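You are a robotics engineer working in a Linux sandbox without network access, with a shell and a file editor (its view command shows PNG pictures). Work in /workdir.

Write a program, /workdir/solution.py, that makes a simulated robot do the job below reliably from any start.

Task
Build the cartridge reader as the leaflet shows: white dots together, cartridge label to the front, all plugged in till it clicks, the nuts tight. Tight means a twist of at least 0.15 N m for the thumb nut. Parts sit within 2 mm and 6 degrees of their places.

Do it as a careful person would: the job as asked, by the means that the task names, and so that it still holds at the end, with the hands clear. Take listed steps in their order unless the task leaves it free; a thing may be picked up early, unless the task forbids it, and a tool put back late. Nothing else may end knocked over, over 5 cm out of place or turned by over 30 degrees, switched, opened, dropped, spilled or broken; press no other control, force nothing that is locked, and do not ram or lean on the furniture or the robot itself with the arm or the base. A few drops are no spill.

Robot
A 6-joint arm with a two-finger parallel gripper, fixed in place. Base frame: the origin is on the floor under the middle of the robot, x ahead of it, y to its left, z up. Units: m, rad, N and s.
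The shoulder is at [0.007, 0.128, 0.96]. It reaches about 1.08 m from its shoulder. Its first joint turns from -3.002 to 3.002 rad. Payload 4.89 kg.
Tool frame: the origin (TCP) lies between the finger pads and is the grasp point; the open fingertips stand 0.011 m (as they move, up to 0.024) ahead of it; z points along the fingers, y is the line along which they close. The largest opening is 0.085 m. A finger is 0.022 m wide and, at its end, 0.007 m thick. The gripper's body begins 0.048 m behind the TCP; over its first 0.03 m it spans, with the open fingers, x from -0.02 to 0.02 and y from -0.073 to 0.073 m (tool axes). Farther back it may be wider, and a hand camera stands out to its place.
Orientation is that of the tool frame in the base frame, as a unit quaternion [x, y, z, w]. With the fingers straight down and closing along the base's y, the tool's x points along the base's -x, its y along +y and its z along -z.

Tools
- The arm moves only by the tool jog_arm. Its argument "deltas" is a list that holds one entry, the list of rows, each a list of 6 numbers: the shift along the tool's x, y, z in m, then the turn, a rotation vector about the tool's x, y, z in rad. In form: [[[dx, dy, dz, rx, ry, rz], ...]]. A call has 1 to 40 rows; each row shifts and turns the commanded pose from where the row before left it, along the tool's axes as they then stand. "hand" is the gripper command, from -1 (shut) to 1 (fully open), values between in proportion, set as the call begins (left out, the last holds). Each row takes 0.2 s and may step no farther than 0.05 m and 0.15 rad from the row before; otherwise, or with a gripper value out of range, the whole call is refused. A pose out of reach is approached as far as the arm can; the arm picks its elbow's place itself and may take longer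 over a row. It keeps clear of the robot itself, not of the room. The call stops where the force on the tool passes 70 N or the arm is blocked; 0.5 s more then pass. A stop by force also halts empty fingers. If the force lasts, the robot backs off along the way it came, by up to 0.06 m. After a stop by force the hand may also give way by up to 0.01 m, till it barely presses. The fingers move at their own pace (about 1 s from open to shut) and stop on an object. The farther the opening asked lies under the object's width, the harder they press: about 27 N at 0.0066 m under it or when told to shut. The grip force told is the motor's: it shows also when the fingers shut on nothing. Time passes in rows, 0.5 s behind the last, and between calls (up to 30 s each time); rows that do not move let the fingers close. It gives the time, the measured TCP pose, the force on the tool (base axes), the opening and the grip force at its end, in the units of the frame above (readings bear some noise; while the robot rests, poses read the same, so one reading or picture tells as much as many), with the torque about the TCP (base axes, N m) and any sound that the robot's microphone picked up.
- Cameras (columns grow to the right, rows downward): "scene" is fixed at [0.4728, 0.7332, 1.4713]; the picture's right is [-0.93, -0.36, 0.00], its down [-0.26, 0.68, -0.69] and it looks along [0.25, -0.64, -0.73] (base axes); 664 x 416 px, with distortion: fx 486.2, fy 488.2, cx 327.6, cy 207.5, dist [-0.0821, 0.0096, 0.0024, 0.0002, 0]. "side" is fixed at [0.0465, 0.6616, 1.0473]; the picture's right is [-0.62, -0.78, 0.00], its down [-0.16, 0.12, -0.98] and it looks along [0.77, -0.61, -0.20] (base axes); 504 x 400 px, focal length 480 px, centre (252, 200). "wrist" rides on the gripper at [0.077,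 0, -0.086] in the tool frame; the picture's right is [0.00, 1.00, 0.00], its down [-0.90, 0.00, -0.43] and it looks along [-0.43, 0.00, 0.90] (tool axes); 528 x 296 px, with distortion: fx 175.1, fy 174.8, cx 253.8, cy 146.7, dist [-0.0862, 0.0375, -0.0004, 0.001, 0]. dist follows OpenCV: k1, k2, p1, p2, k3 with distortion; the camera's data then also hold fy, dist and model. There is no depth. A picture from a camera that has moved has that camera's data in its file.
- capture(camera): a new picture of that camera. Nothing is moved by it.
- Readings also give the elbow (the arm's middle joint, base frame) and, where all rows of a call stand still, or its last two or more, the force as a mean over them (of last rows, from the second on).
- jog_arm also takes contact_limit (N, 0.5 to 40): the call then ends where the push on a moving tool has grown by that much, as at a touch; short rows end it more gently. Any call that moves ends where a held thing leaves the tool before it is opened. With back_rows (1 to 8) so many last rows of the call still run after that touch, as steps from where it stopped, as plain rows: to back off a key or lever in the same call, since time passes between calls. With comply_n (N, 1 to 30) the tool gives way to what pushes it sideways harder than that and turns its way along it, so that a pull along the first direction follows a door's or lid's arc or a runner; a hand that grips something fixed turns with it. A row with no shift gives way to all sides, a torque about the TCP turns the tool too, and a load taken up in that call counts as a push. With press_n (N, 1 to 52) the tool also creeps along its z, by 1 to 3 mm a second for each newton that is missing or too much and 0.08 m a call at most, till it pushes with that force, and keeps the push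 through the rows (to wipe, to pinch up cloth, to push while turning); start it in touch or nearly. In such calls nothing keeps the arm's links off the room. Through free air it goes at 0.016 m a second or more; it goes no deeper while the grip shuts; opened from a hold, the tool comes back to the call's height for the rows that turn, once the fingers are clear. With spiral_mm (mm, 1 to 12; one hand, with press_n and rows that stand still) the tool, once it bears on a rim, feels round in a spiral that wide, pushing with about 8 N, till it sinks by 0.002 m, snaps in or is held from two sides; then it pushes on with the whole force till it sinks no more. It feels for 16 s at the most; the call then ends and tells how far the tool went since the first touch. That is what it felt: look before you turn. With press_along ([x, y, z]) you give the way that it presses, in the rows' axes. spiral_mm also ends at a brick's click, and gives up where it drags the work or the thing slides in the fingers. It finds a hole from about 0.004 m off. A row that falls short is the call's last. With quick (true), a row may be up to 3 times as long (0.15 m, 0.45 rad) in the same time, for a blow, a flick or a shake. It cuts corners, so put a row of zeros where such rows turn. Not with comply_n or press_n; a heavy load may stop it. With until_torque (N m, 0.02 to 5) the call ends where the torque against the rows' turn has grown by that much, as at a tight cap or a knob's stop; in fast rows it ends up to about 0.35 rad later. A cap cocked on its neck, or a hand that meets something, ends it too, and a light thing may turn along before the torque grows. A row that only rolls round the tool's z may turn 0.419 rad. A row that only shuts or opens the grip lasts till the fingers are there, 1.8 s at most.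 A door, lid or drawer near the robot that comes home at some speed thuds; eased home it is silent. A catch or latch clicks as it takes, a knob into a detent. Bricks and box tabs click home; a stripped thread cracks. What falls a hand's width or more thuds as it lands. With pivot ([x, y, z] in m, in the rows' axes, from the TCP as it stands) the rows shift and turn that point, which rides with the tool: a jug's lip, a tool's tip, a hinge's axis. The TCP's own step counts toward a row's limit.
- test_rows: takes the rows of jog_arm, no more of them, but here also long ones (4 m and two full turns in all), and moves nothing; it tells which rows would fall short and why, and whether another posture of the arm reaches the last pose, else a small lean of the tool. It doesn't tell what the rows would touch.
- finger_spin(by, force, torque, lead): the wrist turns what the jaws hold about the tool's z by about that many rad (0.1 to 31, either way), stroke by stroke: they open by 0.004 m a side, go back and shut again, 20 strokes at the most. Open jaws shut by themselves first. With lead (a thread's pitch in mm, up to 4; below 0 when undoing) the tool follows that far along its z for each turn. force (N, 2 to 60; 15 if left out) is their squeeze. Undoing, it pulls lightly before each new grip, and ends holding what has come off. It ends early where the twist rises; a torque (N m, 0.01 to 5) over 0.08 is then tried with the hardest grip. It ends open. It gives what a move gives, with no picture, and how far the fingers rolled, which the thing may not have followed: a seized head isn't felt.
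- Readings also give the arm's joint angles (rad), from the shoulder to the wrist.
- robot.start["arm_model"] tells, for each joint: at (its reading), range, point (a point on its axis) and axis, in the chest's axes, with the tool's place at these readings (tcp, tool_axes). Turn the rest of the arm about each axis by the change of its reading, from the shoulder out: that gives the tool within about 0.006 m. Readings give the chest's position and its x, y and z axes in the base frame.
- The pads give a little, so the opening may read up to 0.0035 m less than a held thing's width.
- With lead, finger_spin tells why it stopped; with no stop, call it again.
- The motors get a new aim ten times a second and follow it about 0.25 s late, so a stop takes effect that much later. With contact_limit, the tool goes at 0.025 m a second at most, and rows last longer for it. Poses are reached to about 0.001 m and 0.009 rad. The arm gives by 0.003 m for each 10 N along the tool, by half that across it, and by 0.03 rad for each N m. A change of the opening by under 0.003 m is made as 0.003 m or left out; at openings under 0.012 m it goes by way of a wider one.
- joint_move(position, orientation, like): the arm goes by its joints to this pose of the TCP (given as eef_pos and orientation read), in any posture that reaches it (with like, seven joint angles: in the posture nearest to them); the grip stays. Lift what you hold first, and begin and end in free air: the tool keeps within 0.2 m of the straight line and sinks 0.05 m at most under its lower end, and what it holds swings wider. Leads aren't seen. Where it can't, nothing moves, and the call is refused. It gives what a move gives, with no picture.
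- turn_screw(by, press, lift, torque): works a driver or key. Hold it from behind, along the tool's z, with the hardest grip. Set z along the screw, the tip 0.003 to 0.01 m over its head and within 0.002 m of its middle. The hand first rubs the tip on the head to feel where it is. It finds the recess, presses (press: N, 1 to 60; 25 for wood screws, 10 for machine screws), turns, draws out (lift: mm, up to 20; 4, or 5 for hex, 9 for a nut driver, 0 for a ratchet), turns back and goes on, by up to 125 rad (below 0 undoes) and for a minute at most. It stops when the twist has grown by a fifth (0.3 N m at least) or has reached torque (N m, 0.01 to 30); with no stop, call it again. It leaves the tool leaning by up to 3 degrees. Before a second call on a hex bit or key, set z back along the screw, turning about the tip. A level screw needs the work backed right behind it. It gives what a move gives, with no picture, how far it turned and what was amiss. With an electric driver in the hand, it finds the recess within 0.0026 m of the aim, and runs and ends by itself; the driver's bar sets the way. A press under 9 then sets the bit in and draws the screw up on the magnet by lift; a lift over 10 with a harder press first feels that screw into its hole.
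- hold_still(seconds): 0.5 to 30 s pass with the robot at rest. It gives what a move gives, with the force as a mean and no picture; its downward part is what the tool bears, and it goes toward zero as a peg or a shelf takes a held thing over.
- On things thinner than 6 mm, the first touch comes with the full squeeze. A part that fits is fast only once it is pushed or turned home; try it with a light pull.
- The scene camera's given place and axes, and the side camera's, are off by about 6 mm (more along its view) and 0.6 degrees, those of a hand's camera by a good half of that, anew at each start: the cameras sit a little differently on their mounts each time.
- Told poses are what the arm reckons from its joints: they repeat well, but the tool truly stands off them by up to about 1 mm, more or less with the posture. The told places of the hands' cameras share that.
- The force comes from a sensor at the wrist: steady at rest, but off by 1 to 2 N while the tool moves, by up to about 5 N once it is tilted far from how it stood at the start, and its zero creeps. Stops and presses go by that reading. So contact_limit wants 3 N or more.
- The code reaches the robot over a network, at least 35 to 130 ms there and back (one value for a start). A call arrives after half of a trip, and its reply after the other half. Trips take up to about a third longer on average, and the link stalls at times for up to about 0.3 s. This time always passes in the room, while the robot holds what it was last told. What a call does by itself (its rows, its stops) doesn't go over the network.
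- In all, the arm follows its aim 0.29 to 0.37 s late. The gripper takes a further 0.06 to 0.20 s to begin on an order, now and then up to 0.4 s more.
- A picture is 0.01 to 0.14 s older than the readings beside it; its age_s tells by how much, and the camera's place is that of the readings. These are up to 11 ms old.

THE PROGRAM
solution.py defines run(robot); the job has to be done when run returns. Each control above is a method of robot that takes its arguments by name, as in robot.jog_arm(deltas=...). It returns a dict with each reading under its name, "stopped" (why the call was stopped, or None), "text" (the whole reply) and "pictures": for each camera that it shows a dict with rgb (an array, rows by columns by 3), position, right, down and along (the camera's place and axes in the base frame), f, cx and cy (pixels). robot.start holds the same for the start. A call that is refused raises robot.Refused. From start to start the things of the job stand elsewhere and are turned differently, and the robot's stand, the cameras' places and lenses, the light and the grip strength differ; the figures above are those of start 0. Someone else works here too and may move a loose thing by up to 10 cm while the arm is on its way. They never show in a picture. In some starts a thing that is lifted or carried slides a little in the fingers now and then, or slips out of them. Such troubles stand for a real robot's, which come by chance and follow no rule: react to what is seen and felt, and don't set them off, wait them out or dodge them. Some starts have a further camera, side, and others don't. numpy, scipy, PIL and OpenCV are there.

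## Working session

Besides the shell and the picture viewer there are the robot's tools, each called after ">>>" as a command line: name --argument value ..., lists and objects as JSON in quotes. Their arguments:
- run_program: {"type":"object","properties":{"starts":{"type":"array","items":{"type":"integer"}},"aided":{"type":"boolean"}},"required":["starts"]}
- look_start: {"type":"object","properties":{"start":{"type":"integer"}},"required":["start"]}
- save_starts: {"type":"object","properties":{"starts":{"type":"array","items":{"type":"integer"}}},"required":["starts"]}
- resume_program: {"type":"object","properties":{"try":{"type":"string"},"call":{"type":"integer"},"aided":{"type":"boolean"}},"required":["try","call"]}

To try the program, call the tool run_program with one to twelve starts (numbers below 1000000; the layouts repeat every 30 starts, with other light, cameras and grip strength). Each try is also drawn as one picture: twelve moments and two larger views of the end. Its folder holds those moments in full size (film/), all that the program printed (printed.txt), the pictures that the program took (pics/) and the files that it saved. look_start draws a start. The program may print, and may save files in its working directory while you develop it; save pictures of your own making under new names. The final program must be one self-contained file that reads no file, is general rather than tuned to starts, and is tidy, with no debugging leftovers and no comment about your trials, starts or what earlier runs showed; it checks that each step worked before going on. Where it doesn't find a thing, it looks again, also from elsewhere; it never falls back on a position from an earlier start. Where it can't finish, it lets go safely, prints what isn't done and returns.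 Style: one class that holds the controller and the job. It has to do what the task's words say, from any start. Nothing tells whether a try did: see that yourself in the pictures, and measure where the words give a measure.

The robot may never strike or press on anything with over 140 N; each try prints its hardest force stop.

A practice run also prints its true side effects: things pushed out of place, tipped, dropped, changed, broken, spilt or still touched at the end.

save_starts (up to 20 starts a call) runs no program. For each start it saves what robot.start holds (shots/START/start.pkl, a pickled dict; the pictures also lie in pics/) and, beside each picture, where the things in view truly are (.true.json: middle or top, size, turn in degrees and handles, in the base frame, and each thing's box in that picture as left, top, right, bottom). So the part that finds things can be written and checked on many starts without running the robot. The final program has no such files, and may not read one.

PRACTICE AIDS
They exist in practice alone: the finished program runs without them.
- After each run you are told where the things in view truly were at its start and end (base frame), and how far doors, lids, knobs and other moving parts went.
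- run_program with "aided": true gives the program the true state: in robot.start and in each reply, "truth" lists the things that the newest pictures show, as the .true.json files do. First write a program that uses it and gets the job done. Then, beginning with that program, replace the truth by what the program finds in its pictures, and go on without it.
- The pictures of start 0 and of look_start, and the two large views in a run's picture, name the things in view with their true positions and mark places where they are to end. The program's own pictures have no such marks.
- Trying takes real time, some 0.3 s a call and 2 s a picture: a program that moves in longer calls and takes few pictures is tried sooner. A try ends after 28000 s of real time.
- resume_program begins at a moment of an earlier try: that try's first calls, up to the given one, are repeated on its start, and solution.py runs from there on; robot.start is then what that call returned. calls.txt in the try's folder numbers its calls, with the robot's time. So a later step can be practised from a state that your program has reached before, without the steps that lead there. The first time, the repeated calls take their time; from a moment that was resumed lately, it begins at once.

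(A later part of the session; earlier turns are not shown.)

>>> run_program --starts '[60,61,62,63,64,65,66,67,68,69,70,71]' --aided true

```text
start 60: the program ran to its end; ended at 428 s after 302 calls; force stops 0; side effects: none; picture: runs/035_start60/film.png
truly, at the start (base frame, m): spacer middle [0.648, 0.058, 0.749], turned 158.0 degrees; spacer middle [0.75, 0.329, 0.749], turned -7.0 degrees; spacer middle [0.64, 0.336, 0.749], turned -124.0 degrees; spacer middle [0.629, 0.142, 0.749], turned -65.0 degrees; reader board middle [0.875, 0.376, 0.771], turned 93.0 degrees; clear cover middle [0.85, -0.079, 0.761], turned -90.0 degrees; memory chip middle [0.745, 0.274, 0.748], turned -118.0 degrees; memory chip middle [0.63, 0.282, 0.748], turned 67.0 degrees; controller module middle [0.623, 0.392, 0.748], turned 81.0 degrees; display module middle [0.742, 0.37, 0.75], turned -172.0 degrees; thumb nut middle [0.745, -0.011, 0.75], turned -73.0 degrees; thumb nut middle [0.735, -0.059, 0.75], turned -90.0 degrees; thumb nut middle [0.675, -0.004, 0.75], turned -90.0 degrees; thumb nut middle [0.675, -0.059, 0.75], turned -90.0 degrees; menu knob middle [0.763, -0.192, 0.75], turned -162.0 degrees; game cartridge middle [0.735, -0.126, 0.773], turned -90.0 degrees
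truly, at the end (base frame, m): spacer middle [0.838, 0.211, 0.759], turned 150.0 degrees; spacer middle [0.733, 0.061, 0.759], turned -7.0 degrees; spacer middle [0.837, 0.061, 0.759], turned -122.0 degrees; spacer middle [0.733, 0.211, 0.759], turned -65.0 degrees; reader board middle [0.785, 0.136, 0.784], turned -90.0 degrees; clear cover middle [0.85, -0.079, 0.761], turned -90.0 degrees; memory chip middle [0.722, 0.262, 0.752], turned 144.0 degrees; memory chip middle [0.793, 0.178, 0.77], turned -90.0 degrees; controller module middle [0.623, 0.392, 0.748], turned 81.0 degrees; display module middle [0.742, 0.37, 0.75], turned -172.0 degrees; thumb nut middle [0.745, -0.011, 0.75], turned -73.0 degrees; thumb nut middle [0.735, -0.059, 0.75], turned -90.0 degrees; thumb nut middle [0.675, -0.004, 0.75], turned -90.0 degrees; thumb nut middle [0.675, -0.059, 0.75], turned -90.0 degrees; menu knob middle [0.763, -0.192, 0.75], turned -162.0 degrees; game cartridge middle [0.735, -0.126, 0.773], turned -90.0 degrees

start 61: the program ran to its end; ended at 7670 s after 5158 calls; force stops 0; side effects: none; picture: runs/035_start61/film.png
truly, at the start (base frame, m): spacer middle [0.568, -0.116, 0.747], turned 132.0 degrees; spacer middle [0.621, 0.228, 0.749], turned 100.0 degrees; spacer middle [0.571, 0.107, 0.748], turned 92.0 degrees; spacer middle [0.567, 0.004, 0.745], turned 76.0 degrees; reader board middle [0.8, 0.251, 0.771], turned -90.0 degrees; clear cover middle [0.824, -0.192, 0.759], turned -172.0 degrees; memory chip middle [0.685, 0.186, 0.748], turned -90.0 degrees; memory chip middle [0.582, 0.185, 0.748], turned -162.0 degrees; controller module middle [0.569, 0.25, 0.75], turned 142.0 degrees; display module middle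 [0.664, 0.254, 0.75], turned 12.0 degrees; thumb nut middle [0.667, -0.121, 0.75], turned -161.0 degrees; thumb nut middle [0.685, -0.159, 0.75], turned -90.0 degrees; thumb nut middle [0.625, -0.104, 0.75], turned -90.0 degrees; thumb nut middle [0.637, -0.171, 0.75], turned 137.0 degrees; menu knob middle [0.651, -0.334, 0.747], turned -112.0 degrees; game cartridge middle [0.685, -0.226, 0.773], turned -90.0 degrees
truly, at the end (base frame, m): spacer middle [0.788, -0.039, 0.759], turned 105.0 degrees; spacer middle [0.788, 0.111, 0.759], turned 93.0 degrees; spacer middle [0.684, -0.039, 0.759], turned 99.0 degrees; spacer middle [0.684, 0.111, 0.759], turned 49.0 degrees; reader board middle [0.735, 0.035, 0.784], turned -90.0 degrees; clear cover middle [0.825, -0.192, 0.759], turned -172.0 degrees; memory chip middle [0.743, 0.077, 0.77], turned -90.0 degrees; memory chip middle [0.707, 0.077, 0.77], turned -90.0 degrees; controller module middle [0.743, 0.025, 0.774], turned -90.0 degrees; display module middle [0.633, 0.202, 0.75], turned 70.0 degrees; thumb nut middle [0.667, -0.121, 0.75], turned -161.0 degrees; thumb nut middle [0.685, -0.159, 0.75], turned -90.0 degrees; thumb nut middle [0.625, -0.104, 0.75], turned -90.0 degrees; thumb nut middle [0.637, -0.171, 0.75], turned 137.0 degrees; menu knob middle [0.651, -0.334, 0.747], turned -112.0 degrees; game cartridge middle [0.685, -0.226, 0.773], turned -90.0 degrees

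start 62: the program ran to its end; ended at 477 s after 339 calls; force stops 0; side effects: none; picture: runs/035_start62/film.png
truly, at the start (base frame, m): spacer middle [0.574, 0.068, 0.749], turned -139.0 degrees; spacer middle [0.521, 0.0, 0.747], turned 109.0 degrees; spacer middle [0.542, 0.047, 0.749], turned 145.0 degrees; spacer middle [0.56, -0.017, 0.749], turned 76.0 degrees; reader board middle [0.762, 0.262, 0.768], turned -179.0 degrees; clear cover middle [0.777, -0.177, 0.761], turned 108.0 degrees; memory chip middle [0.635, 0.186, 0.748], turned -90.0 degrees; memory chip middle [0.53, 0.186, 0.748], turned -162.0 degrees; controller module middle [0.635, 0.261, 0.751], turned -90.0 degrees; display module middle [0.515, 0.33, 0.748], turned -46.0 degrees; thumb nut middle [0.635, -0.104, 0.75], turned -90.0 degrees; thumb nut middle [0.635, -0.159, 0.75], turned -90.0 degrees; thumb nut middle [0.58, -0.115, 0.75], turned 25.0 degrees; thumb nut middle [0.565, -0.172, 0.75], turned 130.0 degrees; menu knob middle [0.687, -0.322, 0.747], turned -117.0 degrees; game cartridge middle [0.635, -0.226, 0.773], turned -90.0 degrees
truly, at the end (base frame, m): spacer middle [0.634, -0.039, 0.759], turned -75.0 degrees; spacer middle [0.633, 0.111, 0.759], turned 91.0 degrees; spacer middle [0.738, -0.039, 0.759], turned 148.0 degrees; spacer middle [0.738, 0.111, 0.759], turned 74.0 degrees; reader board middle [0.686, 0.036, 0.784], turned -90.0 degrees; clear cover middle [0.777, -0.177, 0.761], turned 109.0 degrees; memory chip middle [0.674, 0.143, 0.762], turned 5.0 degrees; memory chip middle [0.694, 0.078, 0.77], turned -90.0 degrees; controller module middle [0.635, 0.261, 0.751], turned -90.0 degrees; display module middle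 [0.516, 0.33, 0.748], turned -46.0 degrees; thumb nut middle [0.635, -0.104, 0.75], turned -90.0 degrees; thumb nut middle [0.635, -0.159, 0.75], turned -90.0 degrees; thumb nut middle [0.58, -0.115, 0.75], turned 25.0 degrees; thumb nut middle [0.565, -0.172, 0.75], turned 131.0 degrees; menu knob middle [0.687, -0.322, 0.747], turned -117.0 degrees; game cartridge middle [0.635, -0.226, 0.773], turned -90.0 degrees

start 63: the program ran to its end; ended at 7627 s after 5002 calls; force stops 0; side effects: none; picture: runs/035_start63/film.png
truly, at the start (base frame, m): spacer middle [0.52, 0.039, 0.749], turned -3.0 degrees; spacer middle [0.495, 0.15, 0.749], turned 140.0 degrees; spacer middle [0.468, 0.216, 0.747], turned -170.0 degrees; reader board middle [0.714, 0.356, 0.771], turned 11.0 degrees; clear cover middle [0.7, -0.129, 0.761], turned -90.0 degrees; memory chip middle [0.608, 0.199, 0.748], turned -163.0 degrees; memory chip middle [0.467, -0.005, 0.747], turned 12.0 degrees; controller module middle [0.585, 0.311, 0.751], turned -90.0 degrees; display module middle [0.489, 0.342, 0.75], turned 102.0 degrees; thumb nut middle [0.585, -0.054, 0.75], turned -90.0 degrees; thumb nut middle [0.569, -0.116, 0.75], turned -47.0 degrees; thumb nut middle [0.525, -0.054, 0.75], turned -90.0 degrees; thumb nut middle [0.525, -0.109, 0.75], turned -90.0 degrees; menu knob middle [0.495, -0.168, 0.751], turned -164.0 degrees; game cartridge middle [0.585, -0.176, 0.773], turned -90.0 degrees; reader base middle [0.635, 0.086, 0.772], turned -90.0 degrees
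truly, at the end (base frame, m): spacer middle [0.688, 0.162, 0.759], turned 12.0 degrees; spacer middle [0.583, 0.161, 0.759], turned 144.0 degrees; spacer middle [0.584, 0.011, 0.759], turned -161.0 degrees; reader board middle [0.636, 0.086, 0.784], turned -90.0 degrees; clear cover middle [0.7, -0.129, 0.761], turned -90.0 degrees; memory chip middle [0.608, 0.128, 0.77], turned -90.0 degrees; memory chip middle [0.644, 0.128, 0.77], turned -89.0 degrees; controller module middle [0.644, 0.076, 0.774], turned -90.0 degrees; display module middle [0.532, 0.269, 0.75], turned 80.0 degrees; thumb nut middle [0.585, -0.054, 0.75], turned -90.0 degrees; thumb nut middle [0.569, -0.116, 0.75], turned -47.0 degrees; thumb nut middle [0.525, -0.054, 0.75], turned -90.0 degrees; thumb nut middle [0.525, -0.109, 0.75], turned -90.0 degrees; menu knob middle [0.495, -0.168, 0.751], turned -164.0 degrees; game cartridge middle [0.585, -0.176, 0.773], turned -90.0 degrees; reader base middle [0.635, 0.086, 0.772], turned -90.0 degrees

start 64: the program ran to its end; ended at 440 s after 324 calls; force stops 0; side effects: none; picture: runs/035_start64/film.png
truly, at the start (base frame, m): spacer middle [0.766, 0.299, 0.749], turned 34.0 degrees; spacer middle [0.768, -0.044, 0.749], turned 25.0 degrees; spacer middle [0.63, 0.171, 0.749], turned -118.0 degrees; spacer middle [0.617, 0.013, 0.745], turned -31.0 degrees; reader board middle [0.85, 0.301, 0.771], turned -90.0 degrees; clear cover middle [0.862, -0.103, 0.761], turned 92.0 degrees; memory chip middle [0.76, 0.215, 0.748], turned -71.0 degrees; memory chip middle [0.699, 0.231, 0.748], turned -11.0 degrees; controller module middle [0.735, 0.311, 0.751], turned -90.0 degrees; display module middle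 [0.615, 0.317, 0.749], turned -10.0 degrees; thumb nut middle [0.735, -0.054, 0.75], turned -90.0 degrees; thumb nut middle [0.735, -0.109, 0.75], turned -90.0 degrees; thumb nut middle [0.693, -0.043, 0.75], turned 115.0 degrees; thumb nut middle [0.675, -0.109, 0.75], turned -90.0 degrees; menu knob middle [0.642, -0.168, 0.751], turned 139.0 degrees; game cartridge middle [0.735, -0.176, 0.773], turned -90.0 degrees
truly, at the end (base frame, m): spacer middle [0.837, 0.161, 0.759], turned 34.0 degrees; spacer middle [0.733, 0.161, 0.759], turned -112.0 degrees; spacer middle [0.733, 0.011, 0.759], turned -41.0 degrees; reader board middle [0.785, 0.085, 0.784], turned -90.0 degrees; clear cover middle [0.862, -0.103, 0.761], turned 92.0 degrees; memory chip middle [0.771, 0.177, 0.761], turned -89.0 degrees; memory chip middle [0.793, 0.127, 0.77], turned -90.0 degrees; controller module middle [0.735, 0.311, 0.751], turned -90.0 degrees; display module middle [0.615, 0.317, 0.749], turned -10.0 degrees; thumb nut middle [0.735, -0.054, 0.75], turned -90.0 degrees; thumb nut middle [0.735, -0.109, 0.75], turned -90.0 degrees; thumb nut middle [0.693, -0.043, 0.75], turned 115.0 degrees; thumb nut middle [0.675, -0.109, 0.75], turned -90.0 degrees; menu knob middle [0.642, -0.168, 0.751], turned 139.0 degrees; game cartridge middle [0.735, -0.176, 0.773], turned -90.0 degrees; microfibre cloth middle [0.985, 0.562, 0.755], its own corners [[1.069, 0.53, 0.749], [1.007, 0.585, 0.741], [0.865, 0.61, 0.741], [1.007, 0.459, 0.741]], 26% lying open

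start 65: the program ran to its end; ended at 1404 s after 973 calls; force stops 0; side effects: none; picture: runs/035_start65/film.png
truly, at the start (base frame, m): spacer middle [0.616, 0.251, 0.745], turned 76.0 degrees; spacer middle [0.692, 0.079, 0.749], turned -76.0 degrees; spacer middle [0.754, -0.031, 0.749], turned -146.0 degrees; spacer middle [0.617, 0.086, 0.745], turned 0.0 degrees; reader board middle [0.881, 0.29, 0.768], turned -177.0 degrees; clear cover middle [0.862, -0.104, 0.761], turned 92.0 degrees; memory chip middle [0.744, 0.276, 0.748], turned 24.0 degrees; memory chip middle [0.648, 0.159, 0.748], turned -51.0 degrees; controller module middle [0.752, 0.35, 0.751], turned 119.0 degrees; display module middle [0.622, 0.336, 0.75], turned -4.0 degrees; thumb nut middle [0.716, -0.046, 0.75], turned -81.0 degrees; thumb nut middle [0.735, -0.109, 0.75], turned -90.0 degrees; thumb nut middle [0.675, -0.054, 0.75], turned -90.0 degrees; thumb nut middle [0.665, -0.115, 0.75], turned -170.0 degrees; menu knob middle [0.656, -0.194, 0.751], turned -163.0 degrees; game cartridge middle [0.735, -0.176, 0.773], turned -90.0 degrees
truly, at the end (base frame, m): spacer middle [0.733, 0.011, 0.759], turned 79.0 degrees; spacer middle [0.837, 0.161, 0.759], turned -72.0 degrees; spacer middle [0.837, 0.011, 0.759], turned -142.0 degrees; spacer middle [0.734, 0.161, 0.759], turned -15.0 degrees; reader board middle [0.785, 0.086, 0.784], turned -90.0 degrees; clear cover middle [0.862, -0.104, 0.761], turned 93.0 degrees; memory chip middle [0.693, 0.322, 0.748], turned 25.0 degrees; memory chip middle [0.711, 0.135, 0.752], turned -112.0 degrees; controller module middle [0.66, 0.281, 0.749], turned -107.0 degrees; display module middle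 [0.755, 0.075, 0.774], turned -90.0 degrees; thumb nut middle [0.716, -0.046, 0.75], turned -81.0 degrees; thumb nut middle [0.735, -0.109, 0.75], turned -90.0 degrees; thumb nut middle [0.675, -0.054, 0.75], turned -90.0 degrees; thumb nut middle [0.665, -0.115, 0.75], turned -169.0 degrees; menu knob middle [0.656, -0.194, 0.751], turned -163.0 degrees; game cartridge middle [0.735, -0.176, 0.773], turned -90.0 degrees

start 66: the program ran to its end; ended at 1023 s after 739 calls; force stops 0; side effects: none; picture: runs/035_start66/film.png
truly, at the start (base frame, m): spacer middle [0.794, 0.25, 0.749], turned -64.0 degrees; spacer middle [0.609, 0.073, 0.749], turned 31.0 degrees; spacer middle [0.59, 0.112, 0.749], turned -58.0 degrees; spacer middle [0.615, 0.191, 0.749], turned -36.0 degrees; reader board middle [0.807, 0.345, 0.769], turned -176.0 degrees; clear cover middle [0.813, -0.122, 0.761], turned 75.0 degrees; memory chip middle [0.697, 0.248, 0.748], turned -40.0 degrees; memory chip middle [0.603, 0.256, 0.748], turned 85.0 degrees; controller module middle [0.685, 0.311, 0.751], turned -90.0 degrees; display module middle [0.578, 0.312, 0.748], turned 73.0 degrees; thumb nut middle [0.685, -0.054, 0.75], turned -90.0 degrees; thumb nut middle [0.685, -0.109, 0.75], turned -90.0 degrees; thumb nut middle [0.643, -0.064, 0.75], turned 134.0 degrees; thumb nut middle [0.625, -0.109, 0.75], turned -90.0 degrees; menu knob middle [0.613, -0.202, 0.751], turned 151.0 degrees; game cartridge middle [0.685, -0.176, 0.773], turned -90.0 degrees
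truly, at the end (base frame, m): spacer middle [0.788, 0.162, 0.759], turned 29.0 degrees; spacer middle [0.787, 0.011, 0.759], turned -69.0 degrees; spacer middle [0.684, 0.011, 0.759], turned -27.0 degrees; reader board middle [0.736, 0.086, 0.784], turned -90.0 degrees; clear cover middle [0.813, -0.122, 0.761], turned 75.0 degrees; memory chip middle [0.708, 0.128, 0.77], turned -90.0 degrees; memory chip middle [0.744, 0.128, 0.77], turned -90.0 degrees; controller module middle [0.692, 0.181, 0.762], turned -77.0 degrees; display module middle [0.706, 0.076, 0.774], turned -90.0 degrees; thumb nut middle [0.685, -0.054, 0.75], turned -90.0 degrees; thumb nut middle [0.685, -0.109, 0.75], turned -90.0 degrees; thumb nut middle [0.643, -0.064, 0.75], turned 134.0 degrees; thumb nut middle [0.625, -0.109, 0.75], turned -90.0 degrees; menu knob middle [0.613, -0.202, 0.751], turned 151.0 degrees; game cartridge middle [0.685, -0.176, 0.773], turned -90.0 degrees; microfibre cloth middle [0.935, 0.562, 0.755], its own corners [[1.019, 0.53, 0.749], [0.957, 0.585, 0.741], [0.815, 0.611, 0.741], [0.956, 0.459, 0.741]], 26% lying open

start 67: the program ran to its end; ended at 847 s after 615 calls; force stops 0; side effects: none; picture: runs/035_start67/film.png
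truly, at the start (base frame, m): spacer middle [0.556, 0.042, 0.749], turned -160.0 degrees; spacer middle [0.517, 0.151, 0.745], turned -89.0 degrees; spacer middle [0.666, -0.026, 0.749], turned -166.0 degrees; spacer middle [0.516, 0.225, 0.746], turned 98.0 degrees; reader board middle [0.761, 0.371, 0.771], turned -93.0 degrees; clear cover middle [0.75, -0.079, 0.761], turned -90.0 degrees; memory chip middle [0.653, 0.251, 0.748], turned 18.0 degrees; memory chip middle [0.534, -0.012, 0.748], turned 90.0 degrees; controller module middle [0.635, 0.361, 0.751], turned -90.0 degrees; display module middle [0.521, 0.36, 0.75], turned -9.0 degrees; thumb nut middle [0.65, 0.015, 0.75], turned -37.0 degrees; thumb nut middle [0.635, -0.059, 0.75], turned -90.0 degrees; thumb nut middle [0.575, -0.004, 0.75], turned -90.0 degrees; thumb nut middle [0.575, -0.059, 0.75], turned -90.0 degrees; menu knob middle [0.528, -0.22, 0.747], turned 50.0 degrees; game cartridge middle [0.635, -0.126, 0.773], turned -90.0 degrees
truly, at the end (base frame, m): spacer middle [0.737, 0.212, 0.759], turned -158.0 degrees; spacer middle [0.632, 0.211, 0.759], turned -82.0 degrees; spacer middle [0.711, -0.104, 0.749], turned -165.0 degrees; spacer middle [0.737, 0.061, 0.759], turned -75.0 degrees; reader board middle [0.761, 0.371, 0.771], turned -93.0 degrees; clear cover middle [0.75, -0.079, 0.761], turned -90.0 degrees; memory chip middle [0.653, 0.251, 0.748], turned 18.0 degrees; memory chip middle [0.534, -0.012, 0.748], turned 90.0 degrees; controller module middle [0.635, 0.361, 0.751], turned -90.0 degrees; display module middle [0.521, 0.36, 0.75], turned -9.0 degrees; thumb nut middle [0.65, 0.015, 0.75], turned -37.0 degrees; thumb nut middle [0.635, -0.059, 0.75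], turned -90.0 degrees; thumb nut middle [0.575, -0.004, 0.75], turned -90.0 degrees; thumb nut middle [0.575, -0.059, 0.75], turned -90.0 degrees; menu knob middle [0.528, -0.22, 0.747], turned 50.0 degrees; game cartridge middle [0.635, -0.126, 0.773], turned -90.0 degrees

start 68: the program ran to its end; ended at 7199 s after 4526 calls; force stops 0; side effects: none; picture: runs/035_start68/film.png
truly, at the start (base frame, m): spacer middle [0.583, 0.178, 0.749], turned 121.0 degrees; spacer middle [0.631, 0.301, 0.749], turned -5.0 degrees; spacer middle [0.586, 0.086, 0.749], turned 24.0 degrees; spacer middle [0.648, 0.088, 0.749], turned -109.0 degrees; reader board middle [0.8, 0.401, 0.771], turned -90.0 degrees; clear cover middle [0.832, -0.025, 0.761], turned -69.0 degrees; memory chip middle [0.712, 0.353, 0.748], turned 97.0 degrees; memory chip middle [0.62, 0.166, 0.749], turned 107.0 degrees; controller module middle [0.567, 0.42, 0.749], turned -161.0 degrees; display module middle [0.704, 0.496, 0.75], turned -113.0 degrees; thumb nut middle [0.685, 0.046, 0.75], turned -90.0 degrees; thumb nut middle [0.685, -0.009, 0.75], turned -90.0 degrees; thumb nut middle [0.625, 0.046, 0.75], turned -90.0 degrees; thumb nut middle [0.625, -0.009, 0.75], turned -90.0 degrees; menu knob middle [0.635, -0.174, 0.747], turned 42.0 degrees; game cartridge middle [0.685, -0.076, 0.773], turned -90.0 degrees
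truly, at the end (base frame, m): spacer middle [0.787, 0.261, 0.759], turned 117.0 degrees; spacer middle [0.683, 0.111, 0.759], turned -4.0 degrees; reader board middle [0.735, 0.186, 0.784], turned -90.0 degrees; clear cover middle [0.832, -0.025, 0.761], turned -69.0 degrees; memory chip middle [0.707, 0.228, 0.77], turned -90.0 degrees; memory chip middle [0.743, 0.228, 0.77], turned -90.0 degrees; controller module middle [0.727, 0.31, 0.753], turned -140.0 degrees; display module middle [0.636, 0.385, 0.75], turned -96.0 degrees; thumb nut middle [0.685, 0.046, 0.75], turned -90.0 degrees; thumb nut middle [0.685, -0.009, 0.75], turned -90.0 degrees; thumb nut middle [0.625, 0.046, 0.75], turned -90.0 degrees; thumb nut middle [0.625, -0.009, 0.75], turned -90.0 degrees; menu knob middle [0.635, -0.174, 0.747], turned 42.0 degrees; game cartridge middle [0.685, -0.076, 0.773], turned -90.0 degrees; microfibre cloth middle [0.935, 0.662, 0.755], its own corners [[1.019, 0.63, 0.749], [0.957, 0.685, 0.741], [0.815, 0.711, 0.741], [0.956, 0.559, 0.741]], 26% lying open; reader base middle [0.735, 0.186, 0.772], turned -90.0 degrees

start 69: the program ran to its end; ended at 1015 s after 737 calls; force stops 0; side effects: none; picture: runs/035_start69/film.png
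truly, at the start (base frame, m): spacer middle [0.722, 0.254, 0.749], turned -12.0 degrees; spacer middle [0.698, 0.107, 0.749], turned 103.0 degrees; spacer middle [0.665, 0.244, 0.745], turned -140.0 degrees; spacer middle [0.683, -0.004, 0.749], turned -83.0 degrees; reader board middle [0.927, 0.28, 0.768], turned 168.0 degrees; clear cover middle [0.92, -0.132, 0.761], turned -36.0 degrees; memory chip middle [0.779, 0.262, 0.748], turned -177.0 degrees; memory chip middle [0.665, 0.125, 0.746], turned 99.0 degrees; controller module middle [0.698, 0.3, 0.751], turned 41.0 degrees; display module middle [0.667, 0.404, 0.748], turned 32.0 degrees; thumb nut middle [0.785, -0.054, 0.75], turned -90.0 degrees; thumb nut middle [0.785, -0.109, 0.75], turned -90.0 degrees; thumb nut middle [0.725, -0.054, 0.75], turned -90.0 degrees; thumb nut middle [0.738, -0.107, 0.75], turned 28.0 degrees; menu knob middle [0.743, -0.256, 0.747], turned -97.0 degrees; game cartridge middle [0.785, -0.176, 0.773], turned -90.0 degrees
truly, at the end (base frame, m): spacer middle [0.784, 0.161, 0.759], turned -13.0 degrees; spacer middle [0.888, 0.011, 0.759], turned 103.0 degrees; spacer middle [0.784, 0.011, 0.759], turned -152.0 degrees; spacer middle [0.888, 0.161, 0.759], turned -81.0 degrees; reader board middle [0.836, 0.086, 0.784], turned -90.0 degrees; clear cover middle [0.92, -0.132, 0.761], turned -36.0 degrees; memory chip middle [0.844, 0.128, 0.77], turned -90.0 degrees; memory chip middle [0.808, 0.128, 0.77], turned -90.0 degrees; controller module middle [0.844, 0.076, 0.776], turned -90.0 degrees; display module middle [0.806, 0.076, 0.774], turned -90.0 degrees; thumb nut middle [0.785, -0.054, 0.75], turned -90.0 degrees; thumb nut middle [0.785, -0.109, 0.75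], turned -90.0 degrees; thumb nut middle [0.725, -0.054, 0.75], turned -90.0 degrees; thumb nut middle [0.738, -0.107, 0.75], turned 28.0 degrees; menu knob middle [0.743, -0.256, 0.747], turned -97.0 degrees; game cartridge middle [0.785, -0.176, 0.773], turned -90.0 degrees

start 70: the program ran to its end; ended at 8330 s after 5140 calls; force stops 0; side effects: none; picture: runs/035_start70/film.png
truly, at the start (base frame, m): spacer middle [0.539, 0.075, 0.749], turned -119.0 degrees; spacer middle [0.531, 0.02, 0.749], turned -104.0 degrees; spacer middle [0.533, 0.181, 0.749], turned 76.0 degrees; spacer middle [0.592, 0.24, 0.749], turned -10.0 degrees; reader board middle [0.796, 0.329, 0.771], turned 90.0 degrees; clear cover middle [0.758, -0.065, 0.761], turned 75.0 degrees; memory chip middle [0.635, 0.286, 0.748], turned -90.0 degrees; memory chip middle [0.539, 0.235, 0.748], turned -40.0 degrees; controller module middle [0.526, 0.377, 0.751], turned -45.0 degrees; display module middle [0.607, 0.351, 0.75], turned 139.0 degrees; thumb nut middle [0.635, -0.004, 0.75], turned -90.0 degrees; thumb nut middle [0.635, -0.059, 0.75], turned -90.0 degrees; thumb nut middle [0.575, -0.004, 0.75], turned -90.0 degrees; thumb nut middle [0.571, -0.046, 0.75], turned -171.0 degrees; menu knob middle [0.73, -0.231, 0.747], turned -44.0 degrees; game cartridge middle [0.635, -0.126, 0.773], turned -90.0 degrees
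truly, at the end (base frame, m): spacer middle [0.738, 0.211, 0.759], turned -124.0 degrees; spacer middle [0.738, 0.061, 0.759], turned -103.0 degrees; spacer middle [0.634, 0.211, 0.759], turned 77.0 degrees; spacer middle [0.634, 0.061, 0.759], turned -13.0 degrees; reader board middle [0.686, 0.136, 0.784], turned -90.0 degrees; clear cover middle [0.758, -0.065, 0.761], turned 75.0 degrees; memory chip middle [0.658, 0.178, 0.77], turned -90.0 degrees; memory chip middle [0.694, 0.178, 0.77], turned -90.0 degrees; controller module middle [0.694, 0.125, 0.774], turned -90.0 degrees; display module middle [0.585, 0.331, 0.75], turned 82.0 degrees; thumb nut middle [0.635, -0.004, 0.75], turned -90.0 degrees; thumb nut middle [0.635, -0.059, 0.75], turned -90.0 degrees; thumb nut middle [0.575, -0.004, 0.75], turned -90.0 degrees; thumb nut middle [0.571, -0.046, 0.75], turned -171.0 degrees; menu knob middle [0.73, -0.231, 0.747], turned -44.0 degrees; game cartridge middle [0.635, -0.126, 0.773], turned -90.0 degrees

start 71: the program ran to its end; ended at 7734 s after 4979 calls; force stops 0; side effects: none; picture: runs/035_start71/film.png
truly, at the start (base frame, m): spacer middle [0.516, 0.292, 0.745], turned -141.0 degrees; spacer middle [0.531, 0.079, 0.749], turned 30.0 degrees; spacer middle [0.527, 0.114, 0.749], turned 111.0 degrees; spacer middle [0.579, 0.31, 0.749], turned 81.0 degrees; reader board middle [0.75, 0.351, 0.771], turned -90.0 degrees; clear cover middle [0.777, -0.08, 0.759], turned 167.0 degrees; memory chip middle [0.635, 0.286, 0.748], turned -90.0 degrees; memory chip middle [0.571, 0.164, 0.749], turned -35.0 degrees; controller module middle [0.651, 0.429, 0.751], turned -41.0 degrees; display module middle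 [0.542, 0.368, 0.75], turned 66.0 degrees; thumb nut middle [0.617, -0.008, 0.75], turned 20.0 degrees; thumb nut middle [0.635, -0.059, 0.75], turned -90.0 degrees; thumb nut middle [0.575, -0.004, 0.75], turned -90.0 degrees; thumb nut middle [0.558, -0.04, 0.75], turned 103.0 degrees; menu knob middle [0.588, -0.123, 0.751], turned 86.0 degrees; game cartridge middle [0.635, -0.126, 0.773], turned -90.0 degrees
truly, at the end (base frame, m): spacer middle [0.634, 0.061, 0.759], turned -125.0 degrees; spacer middle [0.738, 0.211, 0.759], turned 16.0 degrees; spacer middle [0.737, 0.061, 0.759], turned 85.0 degrees; reader board middle [0.686, 0.136, 0.784], turned -90.0 degrees; clear cover middle [0.778, -0.08, 0.759], turned 167.0 degrees; memory chip middle [0.637, 0.286, 0.748], turned -85.0 degrees; memory chip middle [0.658, 0.178, 0.77], turned -90.0 degrees; controller module middle [0.694, 0.126, 0.774], turned -90.0 degrees; display module middle [0.587, 0.333, 0.75], turned -97.0 degrees; thumb nut middle [0.617, -0.008, 0.75], turned 20.0 degrees; thumb nut middle [0.635, -0.059, 0.75], turned -90.0 degrees; thumb nut middle [0.575, -0.004, 0.75], turned -90.0 degrees; thumb nut middle [0.558, -0.04, 0.75], turned 103.0 degrees; menu knob middle [0.588, -0.123, 0.751], turned 86.0 degrees; game cartridge middle [0.635, -0.126, 0.773], turned -90.0 degrees; reader base middle [0.685, 0.136, 0.772], turned -90.0 degrees
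```

```bash
cd /workdir; ls; cat sum.sh sh.sh mk.sh
```

```text
P0.npy
a.txt
b.txt
ba0.py
cam.py
cases.py
d0.npy
dev.py
devbase.py
dims.json
dims_base.json
dims_cartridge.json
dims_chip.json
dims_controller.json
dims_cover.json
dims_display.json
dims_knob.json
dims_nut.json
dims_spacer.json
ds.py
e.py
eyes.pkl
geo.py
head.py
head_v1.py
head_v2.py
head_v3.py
head_v4.py
head_v5.py
job.py
job_v1.py
job_v2.py
job_v3.py
job_v4.py
job_v5.py
lay.py
lg.py
lib.py
lib2.py
main.py
mk.sh
models.py
mon.py
out.txt
ov.py
pics
plates.pkl
plug.py
pv.py
runs
sh.sh
sheet.py
shots
sol_024.py
solution.py
start0
sum.sh
t1.py
t10.py
t11.py
t12.py
t13.py
t14.py
t15.py
t16.py
t17.py
t18.py
t19.py
t2.py
t20.py
t21.py
t22.py
t23.py
t24.py
t25.py
t26.py
t27.py
t28.py
t29.py
t3.py
t30.py
t31.py
t32.py
t33.py
t34.py
t35.py
t36.py
t37.py
t38.py
t39.py
t4.py
t40.py
t41.py
t42.py
t43.py
t44.py
t45.py
t46.py
t47.py
t48.py
t5.py
t6.py
t7.py
t8.py
t9.py
tr.py
v
#!/bin/bash
for d in $(ls -d runs/$1_start* | sort -t t -k3 -n); do echo "== ${d#*start}: down $(grep -c 'set down' $d/out.txt) surv $(grep -c survey $d/out.txt) spir $(grep -c ' spiral ' $d/out.txt) $(grep -E 'Another try|NOT ACC|FINISHED|Not fin|Traceback|pop' $d/out.txt | sed -E 's/Another try at the //; s/ *NOT ACCEPTED ([^ ]*).*/NA \1/; s/.*pop.*/POP/' | cut -c1-60 | tr '\n' '|')"; done
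#!/bin/bash
# compact log view: sh.sh run start [from] [to]
sed -e "s/stopped in row [0-9]*: the force on the tool changed by as much as was aske/TOUCH/; s/stopped in row [0-9]*: it sank and bears again, or is held from two sides; /SANK/; s/the tool went since the first touch/went/; s/jog_ar //; s/'contact_limit'/lim/; s/'press_n'/P/; s/'spiral_mm'/sp/; s/  */ /g" runs/$1_start$2/out.txt | cut -c1-230 | sed -n "${3:-1},${4:-\$}p"
#!/bin/bash
# ./mk.sh            -> final program;  ./mk.sh "LAST=6;SKIP_SPIN=1;RESUME=('019_start1',3)" -> dev build
cd /workdir; cat head.py job.py > main.py
if [ -z "$1" ]; then cp main.py solution.py; else (cat main.py dev.py; echo "LAST=99;LENIENT=0;SKIP_SPIN=0;RESUME=None;EXTRA=None;FAULTS=None;$1") > solution.py; fi
python -c "import ast;ast.parse(open('solution.py').read())"
```

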